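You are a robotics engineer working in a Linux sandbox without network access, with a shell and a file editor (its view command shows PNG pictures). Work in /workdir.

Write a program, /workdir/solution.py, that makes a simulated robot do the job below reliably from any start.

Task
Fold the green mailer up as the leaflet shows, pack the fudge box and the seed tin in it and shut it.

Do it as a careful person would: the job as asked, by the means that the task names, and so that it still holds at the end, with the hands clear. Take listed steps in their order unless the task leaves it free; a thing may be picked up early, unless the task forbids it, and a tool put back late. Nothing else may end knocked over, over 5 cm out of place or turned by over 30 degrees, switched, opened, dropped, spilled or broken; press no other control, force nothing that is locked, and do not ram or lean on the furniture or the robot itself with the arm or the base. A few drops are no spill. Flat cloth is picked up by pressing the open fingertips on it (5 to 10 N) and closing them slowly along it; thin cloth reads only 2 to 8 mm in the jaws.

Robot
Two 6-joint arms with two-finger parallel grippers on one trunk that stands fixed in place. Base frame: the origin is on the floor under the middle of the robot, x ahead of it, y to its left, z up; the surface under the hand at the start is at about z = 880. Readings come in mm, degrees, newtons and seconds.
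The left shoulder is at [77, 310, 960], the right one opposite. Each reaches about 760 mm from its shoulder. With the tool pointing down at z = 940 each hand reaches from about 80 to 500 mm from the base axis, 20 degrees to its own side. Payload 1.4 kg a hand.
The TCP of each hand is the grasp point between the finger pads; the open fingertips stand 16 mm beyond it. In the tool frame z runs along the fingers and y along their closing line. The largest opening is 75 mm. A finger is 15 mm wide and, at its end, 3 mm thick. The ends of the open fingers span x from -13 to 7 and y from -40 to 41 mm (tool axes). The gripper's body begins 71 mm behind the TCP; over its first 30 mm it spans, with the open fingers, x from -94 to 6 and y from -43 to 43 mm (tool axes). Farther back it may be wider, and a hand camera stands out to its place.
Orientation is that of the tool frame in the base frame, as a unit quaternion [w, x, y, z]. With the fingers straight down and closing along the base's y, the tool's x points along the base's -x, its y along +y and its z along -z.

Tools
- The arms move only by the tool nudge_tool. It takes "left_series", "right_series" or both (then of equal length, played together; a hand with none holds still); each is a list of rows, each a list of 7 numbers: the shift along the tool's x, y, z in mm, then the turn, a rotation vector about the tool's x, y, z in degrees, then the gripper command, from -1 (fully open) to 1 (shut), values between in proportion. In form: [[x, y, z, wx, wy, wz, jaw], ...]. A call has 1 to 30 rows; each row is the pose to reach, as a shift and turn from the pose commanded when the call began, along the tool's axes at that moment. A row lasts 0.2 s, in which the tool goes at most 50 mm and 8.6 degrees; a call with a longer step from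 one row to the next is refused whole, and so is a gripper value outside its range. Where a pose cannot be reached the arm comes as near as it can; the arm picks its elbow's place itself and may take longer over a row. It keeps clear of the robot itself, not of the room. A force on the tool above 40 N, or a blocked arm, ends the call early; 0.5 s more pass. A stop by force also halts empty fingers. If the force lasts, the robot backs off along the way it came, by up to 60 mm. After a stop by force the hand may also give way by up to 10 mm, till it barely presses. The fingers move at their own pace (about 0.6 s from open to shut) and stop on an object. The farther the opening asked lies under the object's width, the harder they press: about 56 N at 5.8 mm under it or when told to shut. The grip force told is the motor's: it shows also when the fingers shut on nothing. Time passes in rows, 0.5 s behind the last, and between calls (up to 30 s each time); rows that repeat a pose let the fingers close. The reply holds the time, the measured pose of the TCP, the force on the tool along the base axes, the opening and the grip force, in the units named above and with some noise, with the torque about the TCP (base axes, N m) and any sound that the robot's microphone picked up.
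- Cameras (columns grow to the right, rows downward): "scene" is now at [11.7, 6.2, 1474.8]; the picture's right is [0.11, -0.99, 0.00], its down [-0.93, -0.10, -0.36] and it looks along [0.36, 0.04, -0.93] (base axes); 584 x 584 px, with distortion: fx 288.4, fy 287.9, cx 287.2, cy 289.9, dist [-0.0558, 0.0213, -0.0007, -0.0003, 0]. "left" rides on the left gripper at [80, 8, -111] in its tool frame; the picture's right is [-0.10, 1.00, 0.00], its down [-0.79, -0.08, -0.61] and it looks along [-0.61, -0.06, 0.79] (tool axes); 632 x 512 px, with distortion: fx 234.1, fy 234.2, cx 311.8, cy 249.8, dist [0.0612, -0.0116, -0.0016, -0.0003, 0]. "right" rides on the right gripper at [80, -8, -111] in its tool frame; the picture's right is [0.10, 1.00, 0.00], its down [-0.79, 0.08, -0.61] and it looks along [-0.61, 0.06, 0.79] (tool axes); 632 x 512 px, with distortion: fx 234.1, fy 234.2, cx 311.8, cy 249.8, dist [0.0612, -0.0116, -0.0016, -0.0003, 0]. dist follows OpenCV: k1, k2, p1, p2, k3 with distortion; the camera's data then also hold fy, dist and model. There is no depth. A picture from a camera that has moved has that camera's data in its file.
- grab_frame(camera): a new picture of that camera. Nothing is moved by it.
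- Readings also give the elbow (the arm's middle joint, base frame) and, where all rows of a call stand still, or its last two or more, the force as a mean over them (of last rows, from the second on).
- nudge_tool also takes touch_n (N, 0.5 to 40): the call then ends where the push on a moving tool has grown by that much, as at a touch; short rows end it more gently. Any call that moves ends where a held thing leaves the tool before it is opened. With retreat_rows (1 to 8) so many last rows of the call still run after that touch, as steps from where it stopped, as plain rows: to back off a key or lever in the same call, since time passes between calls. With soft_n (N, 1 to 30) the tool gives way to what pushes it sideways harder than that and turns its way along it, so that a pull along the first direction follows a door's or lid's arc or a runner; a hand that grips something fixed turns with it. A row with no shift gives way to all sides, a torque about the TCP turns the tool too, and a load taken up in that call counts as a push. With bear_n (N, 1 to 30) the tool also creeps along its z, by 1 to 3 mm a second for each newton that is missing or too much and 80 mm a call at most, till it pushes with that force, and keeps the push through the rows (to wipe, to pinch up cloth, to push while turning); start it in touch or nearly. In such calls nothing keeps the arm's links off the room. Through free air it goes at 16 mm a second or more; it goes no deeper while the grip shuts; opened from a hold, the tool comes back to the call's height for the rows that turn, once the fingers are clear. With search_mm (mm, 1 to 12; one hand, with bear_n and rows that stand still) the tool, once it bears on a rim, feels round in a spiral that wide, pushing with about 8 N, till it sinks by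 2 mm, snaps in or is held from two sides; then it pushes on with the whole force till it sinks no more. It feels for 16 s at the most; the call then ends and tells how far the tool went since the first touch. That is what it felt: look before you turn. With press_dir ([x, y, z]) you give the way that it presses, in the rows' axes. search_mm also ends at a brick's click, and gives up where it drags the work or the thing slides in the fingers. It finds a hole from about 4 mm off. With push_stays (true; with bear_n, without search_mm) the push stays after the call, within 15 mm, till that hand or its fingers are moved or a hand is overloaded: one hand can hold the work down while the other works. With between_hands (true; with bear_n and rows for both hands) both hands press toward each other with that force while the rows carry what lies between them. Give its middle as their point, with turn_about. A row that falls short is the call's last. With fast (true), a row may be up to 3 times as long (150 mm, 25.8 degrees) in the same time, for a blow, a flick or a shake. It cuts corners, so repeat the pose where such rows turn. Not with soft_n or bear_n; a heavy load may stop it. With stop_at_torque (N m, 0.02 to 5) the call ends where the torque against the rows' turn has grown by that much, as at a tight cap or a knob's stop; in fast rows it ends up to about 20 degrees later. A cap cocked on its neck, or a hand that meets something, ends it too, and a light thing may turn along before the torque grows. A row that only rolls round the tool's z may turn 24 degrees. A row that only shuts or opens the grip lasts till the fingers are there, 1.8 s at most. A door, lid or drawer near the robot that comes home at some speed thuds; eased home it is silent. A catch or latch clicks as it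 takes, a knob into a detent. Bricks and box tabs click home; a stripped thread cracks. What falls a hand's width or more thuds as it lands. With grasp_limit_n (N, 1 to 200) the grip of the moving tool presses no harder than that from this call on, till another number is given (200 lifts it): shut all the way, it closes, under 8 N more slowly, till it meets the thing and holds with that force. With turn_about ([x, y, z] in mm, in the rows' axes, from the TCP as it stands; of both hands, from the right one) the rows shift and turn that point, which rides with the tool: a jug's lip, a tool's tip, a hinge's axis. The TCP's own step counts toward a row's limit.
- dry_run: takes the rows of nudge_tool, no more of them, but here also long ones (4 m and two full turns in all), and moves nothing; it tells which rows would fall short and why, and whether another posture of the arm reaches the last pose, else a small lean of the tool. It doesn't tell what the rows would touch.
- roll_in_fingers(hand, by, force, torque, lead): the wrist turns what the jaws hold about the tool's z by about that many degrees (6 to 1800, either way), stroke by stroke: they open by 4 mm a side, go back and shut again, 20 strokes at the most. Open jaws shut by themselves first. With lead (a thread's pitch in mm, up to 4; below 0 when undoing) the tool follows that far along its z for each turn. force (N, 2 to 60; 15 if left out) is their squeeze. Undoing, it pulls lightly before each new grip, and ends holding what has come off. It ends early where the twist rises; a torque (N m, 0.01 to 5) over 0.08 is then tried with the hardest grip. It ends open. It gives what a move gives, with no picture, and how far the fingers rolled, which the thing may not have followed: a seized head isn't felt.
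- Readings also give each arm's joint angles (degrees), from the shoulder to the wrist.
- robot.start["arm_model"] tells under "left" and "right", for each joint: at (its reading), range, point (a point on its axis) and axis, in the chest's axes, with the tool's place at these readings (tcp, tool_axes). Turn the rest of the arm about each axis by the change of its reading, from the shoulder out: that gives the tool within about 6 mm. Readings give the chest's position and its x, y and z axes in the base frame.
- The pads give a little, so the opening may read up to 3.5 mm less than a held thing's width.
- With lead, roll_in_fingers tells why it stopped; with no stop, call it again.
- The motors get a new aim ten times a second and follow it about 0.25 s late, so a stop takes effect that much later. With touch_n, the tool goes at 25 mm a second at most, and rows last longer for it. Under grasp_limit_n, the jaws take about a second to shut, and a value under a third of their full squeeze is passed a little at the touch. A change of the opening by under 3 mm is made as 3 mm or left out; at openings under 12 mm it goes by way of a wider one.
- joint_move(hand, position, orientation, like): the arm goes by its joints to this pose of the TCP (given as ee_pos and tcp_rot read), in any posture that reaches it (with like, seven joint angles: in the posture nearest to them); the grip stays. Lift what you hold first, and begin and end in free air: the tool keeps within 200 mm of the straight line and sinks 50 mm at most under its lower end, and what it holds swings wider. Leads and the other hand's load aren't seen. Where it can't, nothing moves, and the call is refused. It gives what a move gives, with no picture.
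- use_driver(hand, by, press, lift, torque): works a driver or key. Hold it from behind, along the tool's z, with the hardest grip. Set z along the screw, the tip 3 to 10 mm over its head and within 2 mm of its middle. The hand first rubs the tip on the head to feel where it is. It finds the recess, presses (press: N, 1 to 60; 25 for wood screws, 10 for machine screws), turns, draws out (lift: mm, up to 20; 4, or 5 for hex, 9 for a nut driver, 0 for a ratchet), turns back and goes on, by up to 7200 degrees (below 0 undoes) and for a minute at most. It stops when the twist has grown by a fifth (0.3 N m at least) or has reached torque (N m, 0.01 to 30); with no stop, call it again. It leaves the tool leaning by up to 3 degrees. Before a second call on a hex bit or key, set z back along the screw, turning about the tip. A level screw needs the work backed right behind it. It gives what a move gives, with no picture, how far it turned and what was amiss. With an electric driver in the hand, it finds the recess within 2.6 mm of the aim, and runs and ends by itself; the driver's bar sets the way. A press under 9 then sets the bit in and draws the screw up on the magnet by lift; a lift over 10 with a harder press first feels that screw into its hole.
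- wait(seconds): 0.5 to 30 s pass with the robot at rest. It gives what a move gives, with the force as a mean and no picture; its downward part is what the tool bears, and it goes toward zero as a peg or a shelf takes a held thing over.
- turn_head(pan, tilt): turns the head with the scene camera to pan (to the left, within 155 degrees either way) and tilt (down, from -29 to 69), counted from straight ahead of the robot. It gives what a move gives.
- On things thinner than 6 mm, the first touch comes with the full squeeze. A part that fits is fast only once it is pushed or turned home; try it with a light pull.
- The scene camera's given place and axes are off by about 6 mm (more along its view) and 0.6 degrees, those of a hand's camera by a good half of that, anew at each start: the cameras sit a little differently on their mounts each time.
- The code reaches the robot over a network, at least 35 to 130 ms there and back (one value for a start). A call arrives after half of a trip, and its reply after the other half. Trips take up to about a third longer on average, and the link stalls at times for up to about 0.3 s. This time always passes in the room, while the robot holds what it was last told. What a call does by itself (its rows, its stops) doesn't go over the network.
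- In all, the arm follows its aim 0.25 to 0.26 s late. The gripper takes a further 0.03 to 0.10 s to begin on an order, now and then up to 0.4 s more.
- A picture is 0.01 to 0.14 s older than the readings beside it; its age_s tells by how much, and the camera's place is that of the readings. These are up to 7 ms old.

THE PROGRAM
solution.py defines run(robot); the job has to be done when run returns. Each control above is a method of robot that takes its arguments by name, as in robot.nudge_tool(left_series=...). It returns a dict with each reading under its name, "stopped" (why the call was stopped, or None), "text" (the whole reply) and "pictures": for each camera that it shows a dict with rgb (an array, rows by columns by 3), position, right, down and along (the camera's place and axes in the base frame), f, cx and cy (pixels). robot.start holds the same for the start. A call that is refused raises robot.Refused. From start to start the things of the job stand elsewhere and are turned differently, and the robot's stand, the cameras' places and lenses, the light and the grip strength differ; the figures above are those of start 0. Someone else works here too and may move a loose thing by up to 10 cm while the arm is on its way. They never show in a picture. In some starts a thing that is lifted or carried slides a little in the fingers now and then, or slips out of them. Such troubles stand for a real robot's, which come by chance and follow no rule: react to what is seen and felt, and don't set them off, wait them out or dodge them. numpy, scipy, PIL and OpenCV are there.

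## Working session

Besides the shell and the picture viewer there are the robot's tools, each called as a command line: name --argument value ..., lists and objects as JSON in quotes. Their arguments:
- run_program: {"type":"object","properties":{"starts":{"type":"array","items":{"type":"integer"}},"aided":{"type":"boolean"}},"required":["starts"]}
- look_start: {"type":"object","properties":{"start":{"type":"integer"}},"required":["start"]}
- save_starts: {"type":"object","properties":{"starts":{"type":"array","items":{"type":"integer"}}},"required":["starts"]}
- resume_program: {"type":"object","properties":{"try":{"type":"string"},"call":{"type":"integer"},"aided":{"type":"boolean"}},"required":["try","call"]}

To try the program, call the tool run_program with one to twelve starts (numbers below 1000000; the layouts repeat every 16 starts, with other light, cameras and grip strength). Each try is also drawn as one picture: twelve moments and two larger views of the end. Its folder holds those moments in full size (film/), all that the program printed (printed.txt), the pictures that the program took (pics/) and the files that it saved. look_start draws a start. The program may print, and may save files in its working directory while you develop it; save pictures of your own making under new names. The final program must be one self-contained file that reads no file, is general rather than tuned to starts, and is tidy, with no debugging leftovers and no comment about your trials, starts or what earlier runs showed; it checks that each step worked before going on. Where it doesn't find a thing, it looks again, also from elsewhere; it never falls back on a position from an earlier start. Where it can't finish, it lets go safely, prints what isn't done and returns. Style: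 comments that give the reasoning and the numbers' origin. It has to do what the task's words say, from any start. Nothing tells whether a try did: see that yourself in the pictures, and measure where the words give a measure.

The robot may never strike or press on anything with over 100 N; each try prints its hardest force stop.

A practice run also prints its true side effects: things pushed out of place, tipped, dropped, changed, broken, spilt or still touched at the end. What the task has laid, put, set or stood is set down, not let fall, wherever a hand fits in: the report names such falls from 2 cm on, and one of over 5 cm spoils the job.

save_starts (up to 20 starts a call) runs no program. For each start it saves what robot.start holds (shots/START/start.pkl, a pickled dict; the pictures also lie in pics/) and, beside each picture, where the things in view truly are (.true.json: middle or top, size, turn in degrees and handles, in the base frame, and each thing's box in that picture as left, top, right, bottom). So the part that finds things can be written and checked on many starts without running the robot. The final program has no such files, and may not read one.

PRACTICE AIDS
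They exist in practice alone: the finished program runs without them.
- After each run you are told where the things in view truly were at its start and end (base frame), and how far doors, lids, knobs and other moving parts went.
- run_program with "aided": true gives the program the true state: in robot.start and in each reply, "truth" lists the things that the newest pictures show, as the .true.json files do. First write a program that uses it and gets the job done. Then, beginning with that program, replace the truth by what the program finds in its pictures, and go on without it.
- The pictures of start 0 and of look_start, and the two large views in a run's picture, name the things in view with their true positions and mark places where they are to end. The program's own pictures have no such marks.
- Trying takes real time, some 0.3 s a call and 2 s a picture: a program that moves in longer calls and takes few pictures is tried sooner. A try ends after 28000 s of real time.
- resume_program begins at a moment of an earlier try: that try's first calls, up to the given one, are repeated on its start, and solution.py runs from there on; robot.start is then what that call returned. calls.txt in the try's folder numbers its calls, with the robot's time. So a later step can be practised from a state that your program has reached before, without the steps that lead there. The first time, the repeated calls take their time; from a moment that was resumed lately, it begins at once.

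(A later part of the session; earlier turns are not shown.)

run_program --starts '[65,68,112,113,114,115,116,117,118,119,125,126]' --aided true

```text
start 65: the program ran to its end; ended at 550 s after 367 calls; force stops 0; side effects: none; picture: runs/081_start65/film.png
truly, at the start (base frame, mm): green mailer middle [369.0, 151.0, 741.0], turned -92.0 degrees; fudge box middle [481.0, -165.0, 759.0], turned -50.0 degrees; green mailer inside top [373.0, 151.0, 743.0], turned -92.0 degrees; seed tin middle [401.0, -225.0, 758.0], turned -57.0 degrees; coffee bean beaker middle [390.0, -600.0, 920.0], turned 90.0 degrees; sponge middle [535.0, -505.0, 896.0]; green mailer front wall middle [270.0, 154.0, 741.0], turned to 0.0 degrees (shut 90.0, open 0.0); green mailer right front ear middle [268.0, 19.0, 741.0], turned to -0.0 degrees (shut 90.0, open 0.0); green mailer right outer wall middle [365.0, 10.0, 741.0], turned to 0.0 degrees (shut 90.0, open 0.0); green mailer left front ear middle [275.0, 289.0, 741.0], turned to -0.0 degrees (shut 90.0, open 0.0); green mailer back wall middle [468.0, 149.0, 741.0], turned to -0.0 degrees (shut 90.0, open 0.0); green mailer left outer wall middle [373.0, 292.0, 741.0], turned to 0.0 degrees (shut 90.0, open 0.0); green mailer right wall top middle [364.0, -25.0, 741.0], turned to 0.0 degrees (shut 90.0, open 0.0); green mailer left wall top middle [374.0, 328.0, 741.0], turned to 0.0 degrees (shut 90.0, open 0.0); green mailer right back ear middle [463.0, 14.0, 741.0], turned to 0.0 degrees (shut 90.0, open 0.0); green mailer right inner wall middle [363.0, -61.0, 741.0], turned to 0.0 degrees (shut 90.0, open 0.0)
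truly, at the end (base frame, mm): green mailer middle [380.0, 54.0, 741.0], turned -94.0 degrees; green mailer left wall top middle [387.0, 158.0, 807.0], turned to 80.7 degrees (shut 90.0, open 0.0); green mailer right wall top middle [372.0, -51.0, 807.0], turned to 81.7 degrees (shut 90.0, open 0.0); green mailer left outer wall middle [388.0, 162.0, 774.0], turned to 89.6 degrees (shut 90.0, open 0.0); green mailer left inner wall middle [387.0, 155.0, 776.0], turned to 98.6 degrees (shut 90.0, open 0.0); gift board middle [441.0, -195.0, 744.0], turned -53.0 degrees; green mailer right outer wall middle [372.0, -55.0, 774.0], turned to 89.6 degrees (shut 90.0, open 0.0); green mailer right inner wall middle [372.0, -48.0, 775.0], turned to 97.6 degrees (shut 90.0, open 0.0); green mailer right lid wing middle [373.0, -38.0, 780.0], turned to 103.2 degrees (shut 90.0, open 0.0); green mailer lid middle [380.0, 54.0, 804.0], turned to 90.9 degrees (shut 90.0, open 0.0); green mailer front wall middle [313.0, 58.0, 774.0], turned to 89.2 degrees (shut 90.0, open 0.0); green mailer tuck flap middle [316.0, 58.0, 773.0], turned to 88.8 degrees (shut 90.0, open 0.0); green mailer back wall middle [445.0, 49.0, 774.0], turned to 91.2 degrees (shut 90.0, open 0.0); sponge middle [535.0, -505.0, 896.0]; coffee bean beaker middle [390.0, -600.0, 920.0], turned 90.0 degrees
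truly, parts that move: green mailer front wall turns from 90 (shut) to 0 (open) degrees: 0 at the start, -0.1 to 155.3 on the way, 89.2 at the end; green mailer right front ear turns from 90 (shut) to 0 (open) degrees: -0 at the start, -58.5 to 156.5 on the way, 89.6 at the end; green mailer right outer wall turns from 90 (shut) to 0 (open) degrees: 0 at the start, -0.1 to 90.4 on the way, 89.6 at the end; green mailer left front ear turns from 90 (shut) to 0 (open) degrees: -0 at the start, -59.3 to 172 on the way, 89.6 at the end; green mailer back wall turns from 90 (shut) to 0 (open) degrees: -0 at the start, -0 to 91.2 on the way, 91.2 at the end; green mailer left outer wall turns from 90 (shut) to 0 (open) degrees: 0 at the start, 0 to 90.4 on the way, 89.6 at the end; green mailer right wall top turns from 90 (shut) to 0 (open) degrees: 0 at the start, -0.6 to 99.2 on the way, 81.7 at the end; green mailer left wall top turns from 90 (shut) to 0 (open) degrees: 0 at the start, 0 to 98.6 on the way, 80.7 at the end
pack the seed tin: the seed tin is not in the hand

start 68: the program ran to its end; ended at 555 s after 364 calls; force stops 0; side effects: none; picture: runs/081_start68/film.png
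truly, at the start (base frame, mm): green mailer middle [484.0, 166.0, 741.0], turned -62.0 degrees; fudge box middle [507.0, -293.0, 759.0], turned 24.0 degrees; green mailer inside top [487.0, 168.0, 743.0], turned -62.0 degrees; seed tin middle [543.0, -386.0, 758.0], turned 17.0 degrees; coffee bean beaker middle [440.0, -700.0, 920.0], turned 90.0 degrees; sponge middle [585.0, -605.0, 896.0]; green mailer left inner wall middle [385.0, 353.0, 741.0], turned to 0.0 degrees (shut 90.0, open 0.0); green mailer left wall top middle [401.0, 322.0, 741.0], turned to 0.0 degrees (shut 90.0, open 0.0); green mailer left outer wall middle [418.0, 290.0, 741.0], turned to 0.0 degrees (shut 90.0, open 0.0); green mailer left front ear middle [335.0, 239.0, 741.0], turned to -0.0 degrees (shut 90.0, open 0.0); gift board middle [525.0, -340.0, 744.0], turned 21.0 degrees; green mailer left back ear middle [507.0, 331.0, 741.0], turned to 0.0 degrees (shut 90.0, open 0.0); green mailer left lid wing middle [602.0, 365.0, 741.0], turned to 0.0 degrees (shut 90.0, open 0.0); green mailer front wall middle [397.0, 120.0, 741.0], turned to 0.0 degrees (shut 90.0, open 0.0)
truly, at the end (base frame, mm): green mailer middle [383.0, 52.0, 741.0], turned -96.0 degrees; green mailer left wall top middle [393.0, 157.0, 807.0], turned to 80.4 degrees (shut 90.0, open 0.0); green mailer right wall top middle [372.0, -52.0, 807.0], turned to 81.3 degrees (shut 90.0, open 0.0); green mailer left outer wall middle [394.0, 160.0, 774.0], turned to 89.7 degrees (shut 90.0, open 0.0); green mailer left inner wall middle [393.0, 153.0, 776.0], turned to 98.9 degrees (shut 90.0, open 0.0); green mailer right outer wall middle [372.0, -55.0, 774.0], turned to 89.6 degrees (shut 90.0, open 0.0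); green mailer right inner wall middle [372.0, -48.0, 776.0], turned to 98.0 degrees (shut 90.0, open 0.0); green mailer right lid wing middle [373.0, -38.0, 780.0], turned to 103.2 degrees (shut 90.0, open 0.0); green mailer lid middle [383.0, 52.0, 804.0], turned to 90.9 degrees (shut 90.0, open 0.0); green mailer front wall middle [316.0, 59.0, 774.0], turned to 89.2 degrees (shut 90.0, open 0.0); green mailer tuck flap middle [319.0, 59.0, 773.0], turned to 88.8 degrees (shut 90.0, open 0.0); green mailer back wall middle [448.0, 46.0, 774.0], turned to 91.2 degrees (shut 90.0, open 0.0); gift board middle [525.0, -340.0, 744.0], turned 21.0 degrees
truly, parts that move: green mailer left inner wall turns from 90 (shut) to 0 (open) degrees: 0 at the start, 0 to 109 on the way, 98.9 at the end; green mailer left wall top turns from 90 (shut) to 0 (open) degrees: 0 at the start, 0 to 98.7 on the way, 80.4 at the end; green mailer left outer wall turns from 90 (shut) to 0 (open) degrees: 0 at the start, 0 to 90.4 on the way, 89.7 at the end; green mailer left front ear turns from 90 (shut) to 0 (open) degrees: -0 at the start, -27.9 to 172 on the way, 89.6 at the end; green mailer left back ear turns from 90 (shut) to 0 (open) degrees: 0 at the start, -2.1 to 155.9 on the way, 89.6 at the end; green mailer left lid wing turns from 90 (shut) to 0 (open) degrees: 0 at the start, -25.7 to 172 on the way, 99.6 at the end; green mailer front wall turns from 90 (shut) to 0 (open) degrees: 0 at the start, 0 to 147 on the way, 89.2 at the end; green mailer back wall turns from 90 (shut) to 0 (open) degrees: -0 at the start, -0 to 91.2 on the way, 91.2 at the end
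pack the seed tin: the seed tin is not in the hand

start 112: the program ran to its end; ended at 569 s after 356 calls; force stops 0; side effects: none; picture: runs/081_start112/film.png
truly, at the start (base frame, mm): green mailer middle [352.0, 92.0, 741.0], turned -76.0 degrees; fudge box middle [465.0, -228.0, 759.0], turned 94.0 degrees; green mailer inside top [356.0, 93.0, 743.0], turned -76.0 degrees; seed tin middle [565.0, -226.0, 758.0], turned 87.0 degrees; coffee bean beaker middle [390.0, -600.0, 920.0], turned 90.0 degrees; green mailer front wall middle [257.0, 67.0, 741.0], turned to 0.0 degrees (shut 90.0, open 0.0); sponge middle [535.0, -505.0, 896.0]; green mailer back wall middle [448.0, 117.0, 741.0], turned to -0.0 degrees (shut 90.0, open 0.0); green mailer right outer wall middle [388.0, -44.0, 741.0], turned to 0.0 degrees (shut 90.0, open 0.0); green mailer right front ear middle [291.0, -63.0, 741.0], turned to -0.0 degrees (shut 90.0, open 0.0); green mailer left outer wall middle [317.0, 229.0, 741.0], turned to 0.0 degrees (shut 90.0, open 0.0); green mailer left front ear middle [224.0, 198.0, 741.0], turned to -0.0 degrees (shut 90.0, open 0.0); green mailer right wall top middle [397.0, -79.0, 741.0], turned to 0.0 degrees (shut 90.0, open 0.0); green mailer right back ear middle [481.0, -14.0, 741.0], turned to 0.0 degrees (shut 90.0, open 0.0); green mailer left wall top middle [308.0, 263.0, 741.0], turned to 0.0 degrees (shut 90.0, open 0.0); green mailer left back ear middle [413.0, 247.0, 741.0], turned to 0.0 degrees (shut 90.0, open 0.0)
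truly, at the end (base frame, mm): green mailer middle [380.0, 55.0, 741.0], turned -94.0 degrees; green mailer left wall top middle [388.0, 160.0, 807.0], turned to 81.2 degrees (shut 90.0, open 0.0); green mailer right wall top middle [372.0, -50.0, 807.0], turned to 81.8 degrees (shut 90.0, open 0.0); green mailer left outer wall middle [388.0, 163.0, 774.0], turned to 89.6 degrees (shut 90.0, open 0.0); green mailer left inner wall middle [388.0, 156.0, 776.0], turned to 98.1 degrees (shut 90.0, open 0.0); green mailer right outer wall middle [372.0, -53.0, 774.0], turned to 89.6 degrees (shut 90.0, open 0.0); green mailer right inner wall middle [373.0, -46.0, 775.0], turned to 97.5 degrees (shut 90.0, open 0.0); green mailer right lid wing middle [373.0, -36.0, 780.0], turned to 103.2 degrees (shut 90.0, open 0.0); gift board middle [515.0, -227.0, 744.0], turned 91.0 degrees; green mailer lid middle [381.0, 55.0, 804.0], turned to 91.0 degrees (shut 90.0, open 0.0); green mailer front wall middle [314.0, 60.0, 774.0], turned to 89.4 degrees (shut 90.0, open 0.0); green mailer tuck flap middle [317.0, 60.0, 773.0], turned to 88.6 degrees (shut 90.0, open 0.0); green mailer back wall middle [446.0, 50.0, 774.0], turned to 91.0 degrees (shut 90.0, open 0.0); sponge middle [535.0, -505.0, 896.0]; coffee bean beaker middle [390.0, -600.0, 920.0], turned 90.0 degrees
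truly, parts that move: green mailer front wall turns from 90 (shut) to 0 (open) degrees: 0 at the start, 0 to 156.2 on the way, 89.4 at the end; green mailer back wall turns from 90 (shut) to 0 (open) degrees: -0 at the start, -0 to 91.2 on the way, 91 at the end; green mailer right outer wall turns from 90 (shut) to 0 (open) degrees: 0 at the start, 0 to 91.3 on the way, 89.6 at the end; green mailer right front ear turns from 90 (shut) to 0 (open) degrees: -0 at the start, -58.8 to 157 on the way, 89.6 at the end; green mailer left outer wall turns from 90 (shut) to 0 (open) degrees: 0 at the start, 0 to 90.4 on the way, 89.6 at the end; green mailer left front ear turns from 90 (shut) to 0 (open) degrees: -0 at the start, -62.2 to 172 on the way, 89.6 at the end; green mailer right wall top turns from 90 (shut) to 0 (open) degrees: 0 at the start, -0.6 to 99.3 on the way, 81.8 at the end; green mailer right back ear turns from 90 (shut) to 0 (open) degrees: 0 at the start, -1.2 to 160.4 on the way, 89.6 at the end
pack the seed tin: the seed tin is not in the hand

start 113: the program ran to its end; ended at 525 s after 350 calls; force stops 0; side effects: none; picture: runs/081_start113/film.png
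truly, at the start (base frame, mm): green mailer middle [369.0, 151.0, 741.0], turned -92.0 degrees; fudge box middle [481.0, -165.0, 759.0], turned -50.0 degrees; green mailer inside top [373.0, 151.0, 743.0], turned -92.0 degrees; seed tin middle [401.0, -225.0, 758.0], turned -57.0 degrees; coffee bean beaker middle [390.0, -600.0, 920.0], turned 90.0 degrees; sponge middle [535.0, -505.0, 896.0]; green mailer front wall middle [270.0, 154.0, 741.0], turned to 0.0 degrees (shut 90.0, open 0.0); green mailer right front ear middle [268.0, 19.0, 741.0], turned to -0.0 degrees (shut 90.0, open 0.0); green mailer right outer wall middle [365.0, 10.0, 741.0], turned to 0.0 degrees (shut 90.0, open 0.0); green mailer right wall top middle [364.0, -25.0, 741.0], turned to 0.0 degrees (shut 90.0, open 0.0); green mailer back wall middle [468.0, 149.0, 741.0], turned to -0.0 degrees (shut 90.0, open 0.0); green mailer left front ear middle [275.0, 289.0, 741.0], turned to -0.0 degrees (shut 90.0, open 0.0); green mailer left outer wall middle [373.0, 292.0, 741.0], turned to 0.0 degrees (shut 90.0, open 0.0); green mailer right back ear middle [463.0, 14.0, 741.0], turned to 0.0 degrees (shut 90.0, open 0.0); green mailer right inner wall middle [363.0, -61.0, 741.0], turned to 0.0 degrees (shut 90.0, open 0.0); green mailer left wall top middle [374.0, 328.0, 741.0], turned to 0.0 degrees (shut 90.0, open 0.0)
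truly, at the end (base frame, mm): green mailer middle [376.0, 53.0, 741.0], turned -96.0 degrees; green mailer left wall top middle [387.0, 158.0, 807.0], turned to 81.1 degrees (shut 90.0, open 0.0); green mailer right wall top middle [366.0, -52.0, 807.0], turned to 82.0 degrees (shut 90.0, open 0.0); green mailer left outer wall middle [387.0, 161.0, 774.0], turned to 89.6 degrees (shut 90.0, open 0.0); gift board middle [441.0, -195.0, 744.0], turned -53.0 degrees; green mailer left inner wall middle [387.0, 154.0, 776.0], turned to 98.2 degrees (shut 90.0, open 0.0); green mailer right outer wall middle [366.0, -55.0, 774.0], turned to 89.6 degrees (shut 90.0, open 0.0); green mailer right inner wall middle [366.0, -48.0, 775.0], turned to 97.3 degrees (shut 90.0, open 0.0); green mailer right lid wing middle [367.0, -38.0, 780.0], turned to 103.2 degrees (shut 90.0, open 0.0); green mailer lid middle [377.0, 53.0, 804.0], turned to 90.9 degrees (shut 90.0, open 0.0); green mailer front wall middle [310.0, 60.0, 774.0], turned to 89.2 degrees (shut 90.0, open 0.0); green mailer tuck flap middle [313.0, 60.0, 773.0], turned to 88.8 degrees (shut 90.0, open 0.0); green mailer back wall middle [442.0, 47.0, 774.0], turned to 91.2 degrees (shut 90.0, open 0.0); sponge middle [535.0, -505.0, 896.0]; coffee bean beaker middle [390.0, -600.0, 920.0], turned 90.0 degrees
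truly, parts that move: green mailer front wall turns from 90 (shut) to 0 (open) degrees: 0 at the start, 0 to 155 on the way, 89.2 at the end; green mailer right front ear turns from 90 (shut) to 0 (open) degrees: -0 at the start, -57.8 to 155.9 on the way, 89.6 at the end; green mailer right outer wall turns from 90 (shut) to 0 (open) degrees: 0 at the start, -0.1 to 90.4 on the way, 89.6 at the end; green mailer right wall top turns from 90 (shut) to 0 (open) degrees: 0 at the start, -0.6 to 99.2 on the way, 82 at the end; green mailer back wall turns from 90 (shut) to 0 (open) degrees: -0 at the start, -0 to 91.2 on the way, 91.2 at the end; green mailer left front ear turns from 90 (shut) to 0 (open) degrees: -0 at the start, -58.3 to 172 on the way, 89.6 at the end; green mailer left outer wall turns from 90 (shut) to 0 (open) degrees: 0 at the start, 0 to 90.4 on the way, 89.6 at the end; green mailer right back ear turns from 90 (shut) to 0 (open) degrees: 0 at the start, -1.4 to 160.2 on the way, 89.6 at the end

start 114: the program ran to its end; ended at 521 s after 345 calls; force stops 0; side effects: none; picture: runs/081_start114/film.png
truly, at the start (base frame, mm): green mailer middle [428.0, 110.0, 741.0], turned -31.0 degrees; fudge box middle [400.0, -291.0, 759.0], turned 65.0 degrees; green mailer inside top [430.0, 114.0, 743.0], turned -31.0 degrees; seed tin middle [488.0, -338.0, 758.0], turned 58.0 degrees; coffee bean beaker middle [390.0, -700.0, 920.0], turned 90.0 degrees; green mailer left lid wing middle [427.0, 342.0, 741.0], turned to 0.0 degrees (shut 90.0, open 0.0); green mailer left back ear middle [364.0, 264.0, 741.0], turned to 0.0 degrees (shut 90.0, open 0.0); sponge middle [535.0, -605.0, 896.0]; green mailer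 left inner wall middle [247.0, 221.0, 741.0], turned to 0.0 degrees (shut 90.0, open 0.0); gift board middle [444.0, -314.0, 744.0], turned 62.0 degrees; green mailer left wall top middle [277.0, 203.0, 741.0], turned to 0.0 degrees (shut 90.0, open 0.0); green mailer left outer wall middle [307.0, 184.0, 741.0], turned to 0.0 degrees (shut 90.0, open 0.0); green mailer lid middle [530.0, 278.0, 741.0], turned to 0.0 degrees (shut 90.0, open 0.0); green mailer back wall middle [479.0, 195.0, 741.0], turned to -0.0 degrees (shut 90.0, open 0.0); green mailer tuck flap middle [579.0, 358.0, 741.0], turned to -0.0 degrees (shut 90.0, open 0.0); green mailer left front ear middle [262.0, 97.0, 741.0], turned to -0.0 degrees (shut 90.0, open 0.0)
truly, at the end (base frame, mm): green mailer middle [379.0, 55.0, 741.0], turned -95.0 degrees; green mailer left wall top middle [389.0, 159.0, 807.0], turned to 81.2 degrees (shut 90.0, open 0.0); green mailer right wall top middle [369.0, -50.0, 807.0], turned to 82.4 degrees (shut 90.0, open 0.0); green mailer left outer wall middle [390.0, 163.0, 774.0], turned to 89.6 degrees (shut 90.0, open 0.0); green mailer left inner wall middle [389.0, 156.0, 776.0], turned to 98.1 degrees (shut 90.0, open 0.0); green mailer right outer wall middle [369.0, -53.0, 774.0], turned to 89.6 degrees (shut 90.0, open 0.0); green mailer right inner wall middle [370.0, -46.0, 775.0], turned to 96.9 degrees (shut 90.0, open 0.0); green mailer right lid wing middle [371.0, -36.0, 780.0], turned to 103.2 degrees (shut 90.0, open 0.0); green mailer lid middle [380.0, 55.0, 804.0], turned to 90.9 degrees (shut 90.0, open 0.0); gift board middle [444.0, -314.0, 744.0], turned 62.0 degrees; green mailer front wall middle [313.0, 61.0, 774.0], turned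 to 89.2 degrees (shut 90.0, open 0.0); green mailer tuck flap middle [316.0, 61.0, 773.0], turned to 88.7 degrees (shut 90.0, open 0.0); green mailer back wall middle [445.0, 48.0, 774.0], turned to 91.2 degrees (shut 90.0, open 0.0)
truly, parts that move: green mailer left lid wing turns from 90 (shut) to 0 (open) degrees: 0 at the start, -24.2 to 172 on the way, 99.3 at the end; green mailer left back ear turns from 90 (shut) to 0 (open) degrees: 0 at the start, -0.9 to 158.3 on the way, 89.6 at the end; green mailer left inner wall turns from 90 (shut) to 0 (open) degrees: 0 at the start, 0 to 108.8 on the way, 98.1 at the end; green mailer left wall top turns from 90 (shut) to 0 (open) degrees: 0 at the start, 0 to 99 on the way, 81.2 at the end; green mailer left outer wall turns from 90 (shut) to 0 (open) degrees: 0 at the start, 0 to 90.4 on the way, 89.6 at the end; green mailer lid turns from 90 (shut) to 0 (open) degrees: 0 at the start, -8.1 to 90.9 on the way, 90.9 at the end; green mailer back wall turns from 90 (shut) to 0 (open) degrees: -0 at the start, -0 to 91.2 on the way, 91.2 at the end; green mailer tuck flap turns from 90 (shut) to 0 (open) degrees: -0 at the start, -0.1 to 113.7 on the way, 88.7 at the end

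start 115: the program ran to its end; ended at 564 s after 374 calls; force stops 0; side effects: none; picture: runs/081_start115/film.png
truly, at the start (base frame, mm): green mailer middle [331.0, 84.0, 741.0], turned -59.0 degrees; fudge box middle [416.0, -285.0, 759.0], turned 120.0 degrees; green mailer inside top [335.0, 86.0, 743.0], turned -59.0 degrees; seed tin middle [505.0, -240.0, 758.0], turned 113.0 degrees; coffee bean beaker middle [340.0, -650.0, 920.0], turned 90.0 degrees; green mailer back wall middle [416.0, 135.0, 741.0], turned to -0.0 degrees (shut 90.0, open 0.0); green mailer front wall middle [247.0, 33.0, 741.0], turned to 0.0 degrees (shut 90.0, open 0.0); green mailer left outer wall middle [258.0, 204.0, 741.0], turned to 0.0 degrees (shut 90.0, open 0.0); green mailer right outer wall middle [404.0, -37.0, 741.0], turned to 0.0 degrees (shut 90.0, open 0.0); green mailer left back ear middle [345.0, 250.0, 741.0], turned to 0.0 degrees (shut 90.0, open 0.0); green mailer left front ear middle [178.0, 149.0, 741.0], turned to -0.0 degrees (shut 90.0, open 0.0); green mailer left wall top middle [240.0, 235.0, 741.0], turned to 0.0 degrees (shut 90.0, open 0.0); green mailer right back ear middle [485.0, 19.0, 741.0], turned to 0.0 degrees (shut 90.0, open 0.0); green mailer right front ear middle [318.0, -82.0, 741.0], turned to -0.0 degrees (shut 90.0, open 0.0); green mailer right wall top middle [423.0, -67.0, 741.0], turned to 0.0 degrees (shut 90.0, open 0.0); sponge middle [485.0, -555.0, 896.0]
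truly, at the end (base frame, mm): green mailer middle [383.0, 53.0, 741.0], turned -95.0 degrees; green mailer left wall top middle [393.0, 158.0, 807.0], turned to 81.6 degrees (shut 90.0, open 0.0); green mailer right wall top middle [373.0, -51.0, 807.0], turned to 81.6 degrees (shut 90.0, open 0.0); green mailer left outer wall middle [393.0, 161.0, 774.0], turned to 89.6 degrees (shut 90.0, open 0.0); green mailer left inner wall middle [392.0, 154.0, 775.0], turned to 97.7 degrees (shut 90.0, open 0.0); green mailer right outer wall middle [372.0, -55.0, 774.0], turned to 89.6 degrees (shut 90.0, open 0.0); green mailer right inner wall middle [373.0, -48.0, 775.0], turned to 97.7 degrees (shut 90.0, open 0.0); green mailer right lid wing middle [374.0, -38.0, 780.0], turned to 103.2 degrees (shut 90.0, open 0.0); gift board middle [460.0, -263.0, 744.0], turned 117.0 degrees; green mailer lid middle [383.0, 53.0, 804.0], turned to 91.0 degrees (shut 90.0, open 0.0); green mailer front wall middle [316.0, 60.0, 774.0], turned to 89.3 degrees (shut 90.0, open 0.0); green mailer tuck flap middle [319.0, 59.0, 773.0], turned to 88.6 degrees (shut 90.0, open 0.0); green mailer back wall middle [448.0, 47.0, 774.0], turned to 91.1 degrees (shut 90.0, open 0.0); green mailer leaflet middle [762.0, 158.0, 873.0], turned -96.0 degrees
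truly, parts that move: green mailer back wall turns from 90 (shut) to 0 (open) degrees: -0 at the start, -0 to 91.2 on the way, 91.1 at the end; green mailer front wall turns from 90 (shut) to 0 (open) degrees: 0 at the start, 0 to 153.3 on the way, 89.3 at the end; green mailer left outer wall turns from 90 (shut) to 0 (open) degrees: 0 at the start, 0 to 90.4 on the way, 89.6 at the end; green mailer right outer wall turns from 90 (shut) to 0 (open) degrees: 0 at the start, -0.1 to 90.6 on the way, 89.6 at the end; green mailer left back ear turns from 90 (shut) to 0 (open) degrees: 0 at the start, -1.2 to 157.6 on the way, 89.6 at the end; green mailer left front ear turns from 90 (shut) to 0 (open) degrees: -0 at the start, -52.3 to 172 on the way, 89.6 at the end; green mailer left wall top turns from 90 (shut) to 0 (open) degrees: 0 at the start, 0 to 99.1 on the way, 81.6 at the end; green mailer right back ear turns from 90 (shut) to 0 (open) degrees: 0 at the start, -2.2 to 161.6 on the way, 89.6 at the end
raise the front wall: the blank lay too near and had to be slid out first

start 116: the program ran to its end; ended at 510 s after 344 calls; force stops 0; side effects: none; picture: runs/081_start116/film.png
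truly, at the start (base frame, mm): green mailer middle [484.0, 166.0, 741.0], turned -62.0 degrees; fudge box middle [507.0, -293.0, 759.0], turned 24.0 degrees; green mailer inside top [487.0, 168.0, 743.0], turned -62.0 degrees; seed tin middle [543.0, -386.0, 758.0], turned 17.0 degrees; green mailer left inner wall middle [385.0, 353.0, 741.0], turned to 0.0 degrees (shut 90.0, open 0.0); green mailer left wall top middle [401.0, 322.0, 741.0], turned to 0.0 degrees (shut 90.0, open 0.0); green mailer left outer wall middle [418.0, 291.0, 741.0], turned to 0.0 degrees (shut 90.0, open 0.0); coffee bean beaker middle [440.0, -700.0, 920.0], turned 90.0 degrees; green mailer left back ear middle [507.0, 331.0, 741.0], turned to 0.0 degrees (shut 90.0, open 0.0); green mailer left front ear middle [334.0, 240.0, 741.0], turned to -0.0 degrees (shut 90.0, open 0.0); green mailer left lid wing middle [602.0, 365.0, 741.0], turned to 0.0 degrees (shut 90.0, open 0.0); sponge middle [585.0, -605.0, 896.0]; gift board middle [525.0, -339.0, 744.0], turned 21.0 degrees; green mailer back wall middle [572.0, 212.0, 741.0], turned to -0.0 degrees (shut 90.0, open 0.0); green mailer front wall middle [396.0, 120.0, 741.0], turned to 0.0 degrees (shut 90.0, open 0.0); green mailer lid middle [658.0, 257.0, 741.0], turned to 0.0 degrees (shut 90.0, open 0.0)
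truly, at the end (base frame, mm): green mailer middle [375.0, 50.0, 741.0], turned -95.0 degrees; green mailer left wall top middle [385.0, 154.0, 807.0], turned to 80.9 degrees (shut 90.0, open 0.0); green mailer right wall top middle [365.0, -55.0, 807.0], turned to 82.0 degrees (shut 90.0, open 0.0); green mailer left outer wall middle [385.0, 158.0, 774.0], turned to 89.6 degrees (shut 90.0, open 0.0); green mailer left inner wall middle [384.0, 151.0, 776.0], turned to 98.4 degrees (shut 90.0, open 0.0); green mailer right outer wall middle [365.0, -58.0, 774.0], turned to 89.6 degrees (shut 90.0, open 0.0); green mailer right inner wall middle [366.0, -51.0, 775.0], turned to 97.3 degrees (shut 90.0, open 0.0); green mailer right lid wing middle [366.0, -41.0, 780.0], turned to 103.2 degrees (shut 90.0, open 0.0); green mailer lid middle [375.0, 50.0, 804.0], turned to 90.9 degrees (shut 90.0, open 0.0); green mailer front wall middle [308.0, 56.0, 774.0], turned to 89.2 degrees (shut 90.0, open 0.0); green mailer tuck flap middle [311.0, 56.0, 773.0], turned to 88.7 degrees (shut 90.0, open 0.0); green mailer back wall middle [441.0, 44.0, 774.0], turned to 91.2 degrees (shut 90.0, open 0.0); gift board middle [525.0, -339.0, 744.0], turned 21.0 degrees
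truly, parts that move: green mailer left inner wall turns from 90 (shut) to 0 (open) degrees: 0 at the start, 0 to 109.6 on the way, 98.4 at the end; green mailer left wall top turns from 90 (shut) to 0 (open) degrees: 0 at the start, 0 to 99.1 on the way, 80.9 at the end; green mailer left outer wall turns from 90 (shut) to 0 (open) degrees: 0 at the start, 0 to 90.4 on the way, 89.6 at the end; green mailer left back ear turns from 90 (shut) to 0 (open) degrees: 0 at the start, -1.8 to 158.5 on the way, 89.6 at the end; green mailer left front ear turns from 90 (shut) to 0 (open) degrees: -0 at the start, -52.7 to 172 on the way, 89.6 at the end; green mailer left lid wing turns from 90 (shut) to 0 (open) degrees: 0 at the start, -26.8 to 172 on the way, 99.5 at the end; green mailer back wall turns from 90 (shut) to 0 (open) degrees: -0 at the start, -0 to 91.2 on the way, 91.2 at the end; green mailer front wall turns from 90 (shut) to 0 (open) degrees: 0 at the start, -0.1 to 153.4 on the way, 89.2 at the end

start 117: the program ran to its end; ended at 164 s after 132 calls; force stops 0; side effects: none; picture: runs/081_start117/film.png
truly, at the start (base frame, mm): green mailer middle [310.0, 138.0, 741.0], turned -79.0 degrees; fudge box middle [300.0, -295.0, 759.0], turned 153.0 degrees; green mailer inside top [314.0, 138.0, 743.0], turned -79.0 degrees; seed tin middle [350.0, -209.0, 758.0], turned 146.0 degrees; gift board middle [325.0, -252.0, 744.0], turned 150.0 degrees; green mailer right inner wall middle [352.0, -70.0, 741.0], turned to 0.0 degrees (shut 90.0, open 0.0); green mailer right wall top middle [345.0, -36.0, 741.0], turned to 0.0 degrees (shut 90.0, open 0.0); green mailer front wall middle [213.0, 118.0, 741.0], turned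 to 0.0 degrees (shut 90.0, open 0.0); green mailer right outer wall middle [338.0, -1.0, 741.0], turned to 0.0 degrees (shut 90.0, open 0.0); green mailer right front ear middle [241.0, -14.0, 741.0], turned to -0.0 degrees (shut 90.0, open 0.0); green mailer right back ear middle [433.0, 25.0, 741.0], turned to 0.0 degrees (shut 90.0, open 0.0); green mailer left front ear middle [187.0, 250.0, 741.0], turned to -0.0 degrees (shut 90.0, open 0.0); green mailer back wall middle [407.0, 157.0, 741.0], turned to -0.0 degrees (shut 90.0, open 0.0); green mailer left outer wall middle [282.0, 276.0, 741.0], turned to 0.0 degrees (shut 90.0, open 0.0); green mailer left wall top middle [275.0, 311.0, 741.0], turned to 0.0 degrees (shut 90.0, open 0.0); green mailer left back ear middle [379.0, 289.0, 741.0], turned to 0.0 degrees (shut 90.0, open 0.0)
truly, at the end (base frame, mm): green mailer middle [329.0, 139.0, 750.0], turned -71.0 degrees; fudge box middle [300.0, -295.0, 759.0], turned 153.0 degrees; green mailer inside top [333.0, 141.0, 751.0], turned -71.0 degrees; seed tin middle [350.0, -209.0, 758.0], turned 146.0 degrees; green mailer right front ear middle [300.0, -10.0, 791.0], turned to -27.9 degrees (shut 90.0, open 0.0); green mailer left inner wall middle [258.0, 340.0, 750.0], turned to -0.0 degrees (shut 90.0, open 0.0); green mailer left wall top middle [270.0, 306.0, 750.0], turned to 0.0 degrees (shut 90.0, open 0.0); green mailer left front ear middle [213.0, 238.0, 791.0], turned to -27.9 degrees (shut 90.0, open 0.0); green mailer right inner wall middle [399.0, -61.0, 750.0], turned to 0.0 degrees (shut 90.0, open 0.0); green mailer left outer wall middle [282.0, 273.0, 750.0], turned to 0.0 degrees (shut 90.0, open 0.0); green mailer right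 wall top middle [387.0, -27.0, 750.0], turned to -0.0 degrees (shut 90.0, open 0.0); green mailer right outer wall middle [375.0, 6.0, 750.0], turned to 0.0 degrees (shut 90.0, open 0.0); green mailer left back ear middle [376.0, 299.0, 742.0], turned to 0.0 degrees (shut 90.0, open 0.0); green mailer right back ear middle [465.0, 44.0, 742.0], turned to 0.0 degrees (shut 90.0, open 0.0); green mailer front wall middle [269.0, 119.0, 790.0], turned to 88.2 degrees (shut 90.0, open 0.0); gift board middle [325.0, -252.0, 744.0], turned 150.0 degrees
truly, parts that move: green mailer right inner wall turns from 90 (shut) to 0 (open) degrees: 0 at the start, 0 to 0 on the way, 0 at the end; green mailer right wall top turns from 90 (shut) to 0 (open) degrees: 0 at the start, 0 to 0 on the way, -0 at the end; green mailer front wall turns from 90 (shut) to 0 (open) degrees: 0 at the start, 0 to 154.3 on the way, 88.2 at the end; green mailer right outer wall turns from 90 (shut) to 0 (open) degrees: 0 at the start, 0 to 3.3 on the way, 0 at the end; green mailer right front ear turns from 90 (shut) to 0 (open) degrees: -0 at the start, -55.9 to -0 on the way, -27.9 at the end; green mailer right back ear turns from 90 (shut) to 0 (open) degrees: 0 at the start, 0 to 0.1 on the way, 0 at the end; green mailer left front ear turns from 90 (shut) to 0 (open) degrees: -0 at the start, -55.9 to -0 on the way, -27.9 at the end; green mailer back wall turns from 90 (shut) to 0 (open) degrees: -0 at the start, -0 to 32.7 on the way, 7.1 at the end
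lift the lid: there is no room on the table
lift the lid: there is no room on the table
lift the lid: there is no room on the table
lift the lid: there is no room on the table
lift the lid: there is no room on the table
lift the lid: there is no room on the table
lift the lid: there is no room on the table

start 118: the program ran to its end; ended at 521 s after 342 calls; force stops 0; side effects: none; picture: runs/081_start118/film.png
truly, at the start (base frame, mm): green mailer middle [430.0, 118.0, 741.0], turned -112.0 degrees; fudge box middle [493.0, -296.0, 759.0], turned -76.0 degrees; green mailer inside top [434.0, 117.0, 743.0], turned -112.0 degrees; seed tin middle [395.0, -315.0, 758.0], turned -83.0 degrees; coffee bean beaker middle [440.0, -700.0, 920.0], turned 90.0 degrees; green mailer right front ear middle [288.0, 31.0, 741.0], turned to -0.0 degrees (shut 90.0, open 0.0); green mailer front wall middle [339.0, 156.0, 741.0], turned to 0.0 degrees (shut 90.0, open 0.0); green mailer right outer wall middle [376.0, -12.0, 741.0], turned to 0.0 degrees (shut 90.0, open 0.0); green mailer right wall top middle [363.0, -45.0, 741.0], turned to 0.0 degrees (shut 90.0, open 0.0); green mailer right inner wall middle [349.0, -78.0, 741.0], turned to 0.0 degrees (shut 90.0, open 0.0); green mailer right back ear middle [469.0, -44.0, 741.0], turned to 0.0 degrees (shut 90.0, open 0.0); green mailer back wall middle [522.0, 80.0, 741.0], turned to -0.0 degrees (shut 90.0, open 0.0); sponge middle [585.0, -605.0, 896.0]; green mailer left front ear middle [391.0, 280.0, 741.0], turned to -0.0 degrees (shut 90.0, open 0.0); green mailer left outer wall middle [484.0, 249.0, 741.0], turned to 0.0 degrees (shut 90.0, open 0.0); green mailer left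 wall top middle [498.0, 282.0, 741.0], turned to 0.0 degrees (shut 90.0, open 0.0)
truly, at the end (base frame, mm): green mailer middle [379.0, 53.0, 741.0], turned -96.0 degrees; green mailer left wall top middle [390.0, 157.0, 807.0], turned to 80.5 degrees (shut 90.0, open 0.0); green mailer right wall top middle [367.0, -52.0, 807.0], turned to 82.3 degrees (shut 90.0, open 0.0); green mailer left outer wall middle [391.0, 161.0, 774.0], turned to 89.7 degrees (shut 90.0, open 0.0); green mailer left inner wall middle [390.0, 154.0, 776.0], turned to 98.7 degrees (shut 90.0, open 0.0); green mailer right outer wall middle [366.0, -55.0, 774.0], turned to 89.6 degrees (shut 90.0, open 0.0); green mailer right inner wall middle [367.0, -48.0, 775.0], turned to 97.0 degrees (shut 90.0, open 0.0); green mailer right lid wing middle [368.0, -38.0, 780.0], turned to 103.2 degrees (shut 90.0, open 0.0); gift board middle [444.0, -305.0, 744.0], turned -79.0 degrees; green mailer lid middle [379.0, 53.0, 804.0], turned to 90.9 degrees (shut 90.0, open 0.0); green mailer front wall middle [312.0, 60.0, 774.0], turned to 89.2 degrees (shut 90.0, open 0.0); green mailer tuck flap middle [315.0, 60.0, 773.0], turned to 88.8 degrees (shut 90.0, open 0.0); green mailer back wall middle [444.0, 45.0, 774.0], turned to 91.2 degrees (shut 90.0, open 0.0)
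truly, parts that move: green mailer right front ear turns from 90 (shut) to 0 (open) degrees: -0 at the start, -50 to 161.2 on the way, 89.6 at the end; green mailer front wall turns from 90 (shut) to 0 (open) degrees: 0 at the start, 0 to 152.6 on the way, 89.2 at the end; green mailer right outer wall turns from 90 (shut) to 0 (open) degrees: 0 at the start, -0.1 to 90.5 on the way, 89.6 at the end; green mailer right wall top turns from 90 (shut) to 0 (open) degrees: 0 at the start, -0.5 to 99.4 on the way, 82.3 at the end; green mailer right inner wall turns from 90 (shut) to 0 (open) degrees: 0 at the start, 0 to 107.6 on the way, 97 at the end; green mailer right back ear turns from 90 (shut) to 0 (open) degrees: 0 at the start, -1.6 to 155.7 on the way, 89.6 at the end; green mailer back wall turns from 90 (shut) to 0 (open) degrees: -0 at the start, -0 to 91.2 on the way, 91.2 at the end; green mailer left front ear turns from 90 (shut) to 0 (open) degrees: -0 at the start, -45.9 to 172 on the way, 89.6 at the end

start 119: the program ran to its end; ended at 523 s after 342 calls; force stops 0; side effects: none; picture: runs/081_start119/film.png
truly, at the start (base frame, mm): green mailer middle [334.0, 149.0, 741.0], turned -77.0 degrees; fudge box middle [591.0, -39.0, 759.0], turned 18.0 degrees; green mailer inside top [338.0, 150.0, 743.0], turned -77.0 degrees; seed tin middle [616.0, -136.0, 758.0], turned 11.0 degrees; green mailer back wall middle [431.0, 172.0, 741.0], turned to -0.0 degrees (shut 90.0, open 0.0); green mailer right inner wall middle [383.0, -57.0, 741.0], turned to 0.0 degrees (shut 90.0, open 0.0); green mailer left back ear middle [398.0, 303.0, 741.0], turned to 0.0 degrees (shut 90.0, open 0.0); green mailer left outer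 wall middle [302.0, 286.0, 741.0], turned to 0.0 degrees (shut 90.0, open 0.0); green mailer right wall top middle [375.0, -23.0, 741.0], turned to 0.0 degrees (shut 90.0, open 0.0); green mailer right front ear middle [270.0, -4.0, 741.0], turned to -0.0 degrees (shut 90.0, open 0.0); green mailer right outer wall middle [367.0, 12.0, 741.0], turned to 0.0 degrees (shut 90.0, open 0.0); green mailer lid middle [526.0, 194.0, 741.0], turned to 0.0 degrees (shut 90.0, open 0.0); green mailer left wall top middle [294.0, 321.0, 741.0], turned to 0.0 degrees (shut 90.0, open 0.0); green mailer front wall middle [238.0, 127.0, 741.0], turned to 0.0 degrees (shut 90.0, open 0.0); green mailer left lid wing middle [499.0, 313.0, 741.0], turned to 0.0 degrees (shut 90.0, open 0.0); green mailer left front ear middle [208.0, 258.0, 741.0], turned to -0.0 degrees (shut 90.0, open 0.0)
truly, at the end (base frame, mm): green mailer middle [387.0, 52.0, 741.0], turned -97.0 degrees; green mailer left wall top middle [400.0, 157.0, 807.0], turned to 80.9 degrees (shut 90.0, open 0.0); green mailer right wall top middle [374.0, -52.0, 807.0], turned to 80.8 degrees (shut 90.0, open 0.0); green mailer left outer wall middle [400.0, 160.0, 774.0], turned to 89.6 degrees (shut 90.0, open 0.0); green mailer left inner wall middle [399.0, 153.0, 776.0], turned to 98.4 degrees (shut 90.0, open 0.0); green mailer right outer wall middle [374.0, -55.0, 774.0], turned to 89.6 degrees (shut 90.0, open 0.0); green mailer right inner wall middle [375.0, -48.0, 776.0], turned to 98.5 degrees (shut 90.0, open 0.0); green mailer right lid wing middle [376.0, -38.0, 780.0], turned to 103.2 degrees (shut 90.0, open 0.0); green mailer lid middle [387.0, 52.0, 804.0], turned to 90.9 degrees (shut 90.0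, open 0.0); green mailer front wall middle [321.0, 60.0, 774.0], turned to 89.2 degrees (shut 90.0, open 0.0); green mailer tuck flap middle [324.0, 60.0, 773.0], turned to 88.8 degrees (shut 90.0, open 0.0); green mailer back wall middle [452.0, 45.0, 774.0], turned to 91.2 degrees (shut 90.0, open 0.0); gift board middle [603.0, -88.0, 744.0], turned 15.0 degrees
truly, parts that move: green mailer back wall turns from 90 (shut) to 0 (open) degrees: -0 at the start, -0 to 91.2 on the way, 91.2 at the end; green mailer right inner wall turns from 90 (shut) to 0 (open) degrees: 0 at the start, 0 to 108.9 on the way, 98.5 at the end; green mailer left back ear turns from 90 (shut) to 0 (open) degrees: 0 at the start, -1.3 to 158.6 on the way, 89.6 at the end; green mailer left outer wall turns from 90 (shut) to 0 (open) degrees: 0 at the start, 0 to 90.4 on the way, 89.6 at the end; green mailer right wall top turns from 90 (shut) to 0 (open) degrees: 0 at the start, -0.5 to 99.3 on the way, 80.8 at the end; green mailer right front ear turns from 90 (shut) to 0 (open) degrees: -0 at the start, -48.4 to 156 on the way, 89.6 at the end; green mailer right outer wall turns from 90 (shut) to 0 (open) degrees: 0 at the start, -0.1 to 91.3 on the way, 89.6 at the end; green mailer lid turns from 90 (shut) to 0 (open) degrees: 0 at the start, -8.1 to 90.9 on the way, 90.9 at the end

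start 125: the program ran to its end; ended at 519 s after 342 calls; force stops 0; side effects: none; picture: runs/081_start125/film.png
truly, at the start (base frame, mm): green mailer middle [466.0, 217.0, 741.0], turned -88.0 degrees; fudge box middle [380.0, -173.0, 759.0], turned 16.0 degrees; green mailer inside top [470.0, 217.0, 743.0], turned -88.0 degrees; seed tin middle [402.0, -271.0, 758.0], turned 9.0 degrees; coffee bean beaker middle [440.0, -600.0, 920.0], turned 90.0 degrees; green mailer left inner wall middle [457.0, 429.0, 741.0], turned to 0.0 degrees (shut 90.0, open 0.0); green mailer left front ear middle [363.0, 347.0, 741.0], turned to -0.0 degrees (shut 90.0, open 0.0); green mailer left wall top middle [459.0, 393.0, 741.0], turned to 0.0 degrees (shut 90.0, open 0.0); green mailer left outer wall middle [460.0, 357.0, 741.0], turned to 0.0 degrees (shut 90.0, open 0.0); sponge middle [585.0, -505.0, 896.0]; gift board middle [391.0, -222.0, 744.0], turned 13.0 degrees; green mailer left back ear middle [558.0, 355.0, 741.0], turned to 0.0 degrees (shut 90.0, open 0.0); green mailer front wall middle [367.0, 213.0, 741.0], turned to 0.0 degrees (shut 90.0, open 0.0)
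truly, at the end (base frame, mm): green mailer middle [377.0, 56.0, 741.0], turned -96.0 degrees; green mailer left wall top middle [388.0, 160.0, 807.0], turned to 80.6 degrees (shut 90.0, open 0.0); green mailer right wall top middle [366.0, -49.0, 807.0], turned to 81.6 degrees (shut 90.0, open 0.0); green mailer left outer wall middle [388.0, 163.0, 774.0], turned to 89.7 degrees (shut 90.0, open 0.0); green mailer right outer wall middle [365.0, -52.0, 774.0], turned to 89.6 degrees (shut 90.0, open 0.0); green mailer left inner wall middle [387.0, 156.0, 776.0], turned to 98.7 degrees (shut 90.0, open 0.0); green mailer right inner wall middle [366.0, -45.0, 775.0], turned to 97.7 degrees (shut 90.0, open 0.0); gift board middle [391.0, -222.0, 744.0], turned 13.0 degrees; green mailer right lid wing middle [367.0, -35.0, 780.0], turned to 103.2 degrees (shut 90.0, open 0.0); green mailer lid middle [377.0, 56.0, 804.0], turned to 90.9 degrees (shut 90.0, open 0.0); green mailer front wall middle [310.0, 63.0, 774.0], turned to 89.2 degrees (shut 90.0, open 0.0); green mailer tuck flap middle [313.0, 62.0, 773.0], turned to 88.8 degrees (shut 90.0, open 0.0); green mailer back wall middle [442.0, 49.0, 774.0], turned to 91.2 degrees (shut 90.0, open 0.0); sponge middle [585.0, -505.0, 896.0]
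truly, parts that move: green mailer left inner wall turns from 90 (shut) to 0 (open) degrees: 0 at the start, 0 to 108.9 on the way, 98.7 at the end; green mailer left front ear turns from 90 (shut) to 0 (open) degrees: -0 at the start, -45.5 to 172 on the way, 89.6 at the end; green mailer left wall top turns from 90 (shut) to 0 (open) degrees: 0 at the start, 0 to 98.8 on the way, 80.6 at the end; green mailer left outer wall turns from 90 (shut) to 0 (open) degrees: 0 at the start, 0 to 90.4 on the way, 89.7 at the end; green mailer left back ear turns from 90 (shut) to 0 (open) degrees: 0 at the start, -1.2 to 157.1 on the way, 89.6 at the end; green mailer front wall turns from 90 (shut) to 0 (open) degrees: 0 at the start, 0 to 151.4 on the way, 89.2 at the end; green mailer back wall turns from 90 (shut) to 0 (open) degrees: -0 at the start, -0 to 91.2 on the way, 91.2 at the end; green mailer left lid wing turns from 90 (shut) to 0 (open) degrees: 0 at the start, -22.2 to 172 on the way, 99.8 at the end

start 126: the program ran to its end; ended at 547 s after 342 calls; force stops 0; side effects: none; picture: runs/081_start126/film.png
truly, at the start (base frame, mm): green mailer middle [367.0, 2.0, 741.0], turned -93.0 degrees; fudge box middle [516.0, -264.0, 759.0], turned 18.0 degrees; green mailer inside top [371.0, 1.0, 743.0], turned -93.0 degrees; seed tin middle [542.0, -361.0, 758.0], turned 11.0 degrees; green mailer front wall middle [268.0, 7.0, 741.0], turned to 0.0 degrees (shut 90.0, open 0.0); coffee bean beaker middle [440.0, -700.0, 920.0], turned 90.0 degrees; green mailer left front ear middle [277.0, 142.0, 741.0], turned to -0.0 degrees (shut 90.0, open 0.0); green mailer left outer wall middle [375.0, 142.0, 741.0], turned to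 0.0 degrees (shut 90.0, open 0.0); green mailer right front ear middle [262.0, -127.0, 741.0], turned to -0.0 degrees (shut 90.0, open 0.0); green mailer left wall top middle [377.0, 178.0, 741.0], turned to 0.0 degrees (shut 90.0, open 0.0); green mailer back wall middle [466.0, -4.0, 741.0], turned to -0.0 degrees (shut 90.0, open 0.0); green mailer right outer wall middle [359.0, -139.0, 741.0], turned to 0.0 degrees (shut 90.0, open 0.0); green mailer left inner wall middle [379.0, 213.0, 741.0], turned to 0.0 degrees (shut 90.0, open 0.0); green mailer left back ear middle [472.0, 131.0, 741.0], turned to 0.0 degrees (shut 90.0, open 0.0); green mailer right wall top middle [357.0, -175.0, 741.0], turned to 0.0 degrees (shut 90.0, open 0.0); green mailer right back ear middle [457.0, -139.0, 741.0], turned to 0.0 degrees (shut 90.0, open 0.0)
truly, at the end (base frame, mm): green mailer middle [375.0, 51.0, 741.0], turned -96.0 degrees; green mailer left wall top middle [386.0, 156.0, 807.0], turned to 81.3 degrees (shut 90.0, open 0.0); green mailer right wall top middle [364.0, -54.0, 807.0], turned to 81.1 degrees (shut 90.0, open 0.0); green mailer left outer wall middle [386.0, 159.0, 774.0], turned to 89.6 degrees (shut 90.0, open 0.0); green mailer left inner wall middle [385.0, 152.0, 776.0], turned to 98.0 degrees (shut 90.0, open 0.0); green mailer right outer wall middle [363.0, -57.0, 774.0], turned to 89.6 degrees (shut 90.0, open 0.0); green mailer right inner wall middle [364.0, -50.0, 776.0], turned to 98.2 degrees (shut 90.0, open 0.0); green mailer right lid wing middle [365.0, -40.0, 780.0], turned to 103.2 degrees (shut 90.0, open 0.0); green mailer lid middle [375.0, 51.0, 804.0], turned to 90.9 degrees (shut 90.0, open 0.0); green mailer front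 wall middle [308.0, 58.0, 774.0], turned to 89.2 degrees (shut 90.0, open 0.0); green mailer tuck flap middle [311.0, 58.0, 773.0], turned to 88.8 degrees (shut 90.0, open 0.0); green mailer back wall middle [440.0, 44.0, 774.0], turned to 91.2 degrees (shut 90.0, open 0.0); gift board middle [529.0, -312.0, 744.0], turned 15.0 degrees
truly, parts that move: green mailer front wall turns from 90 (shut) to 0 (open) degrees: 0 at the start, 0 to 152.4 on the way, 89.2 at the end; green mailer left front ear turns from 90 (shut) to 0 (open) degrees: -0 at the start, -49.4 to 172 on the way, 89.6 at the end; green mailer left outer wall turns from 90 (shut) to 0 (open) degrees: 0 at the start, 0 to 90.4 on the way, 89.6 at the end; green mailer right front ear turns from 90 (shut) to 0 (open) degrees: -0 at the start, -49.4 to 157.5 on the way, 89.6 at the end; green mailer left wall top turns from 90 (shut) to 0 (open) degrees: 0 at the start, 0 to 99.1 on the way, 81.3 at the end; green mailer back wall turns from 90 (shut) to 0 (open) degrees: -0 at the start, -0 to 91.2 on the way, 91.2 at the end; green mailer right outer wall turns from 90 (shut) to 0 (open) degrees: 0 at the start, -0.1 to 90.4 on the way, 89.6 at the end; green mailer left inner wall turns from 90 (shut) to 0 (open) degrees: 0 at the start, 0 to 109.2 on the way, 98 at the end
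```

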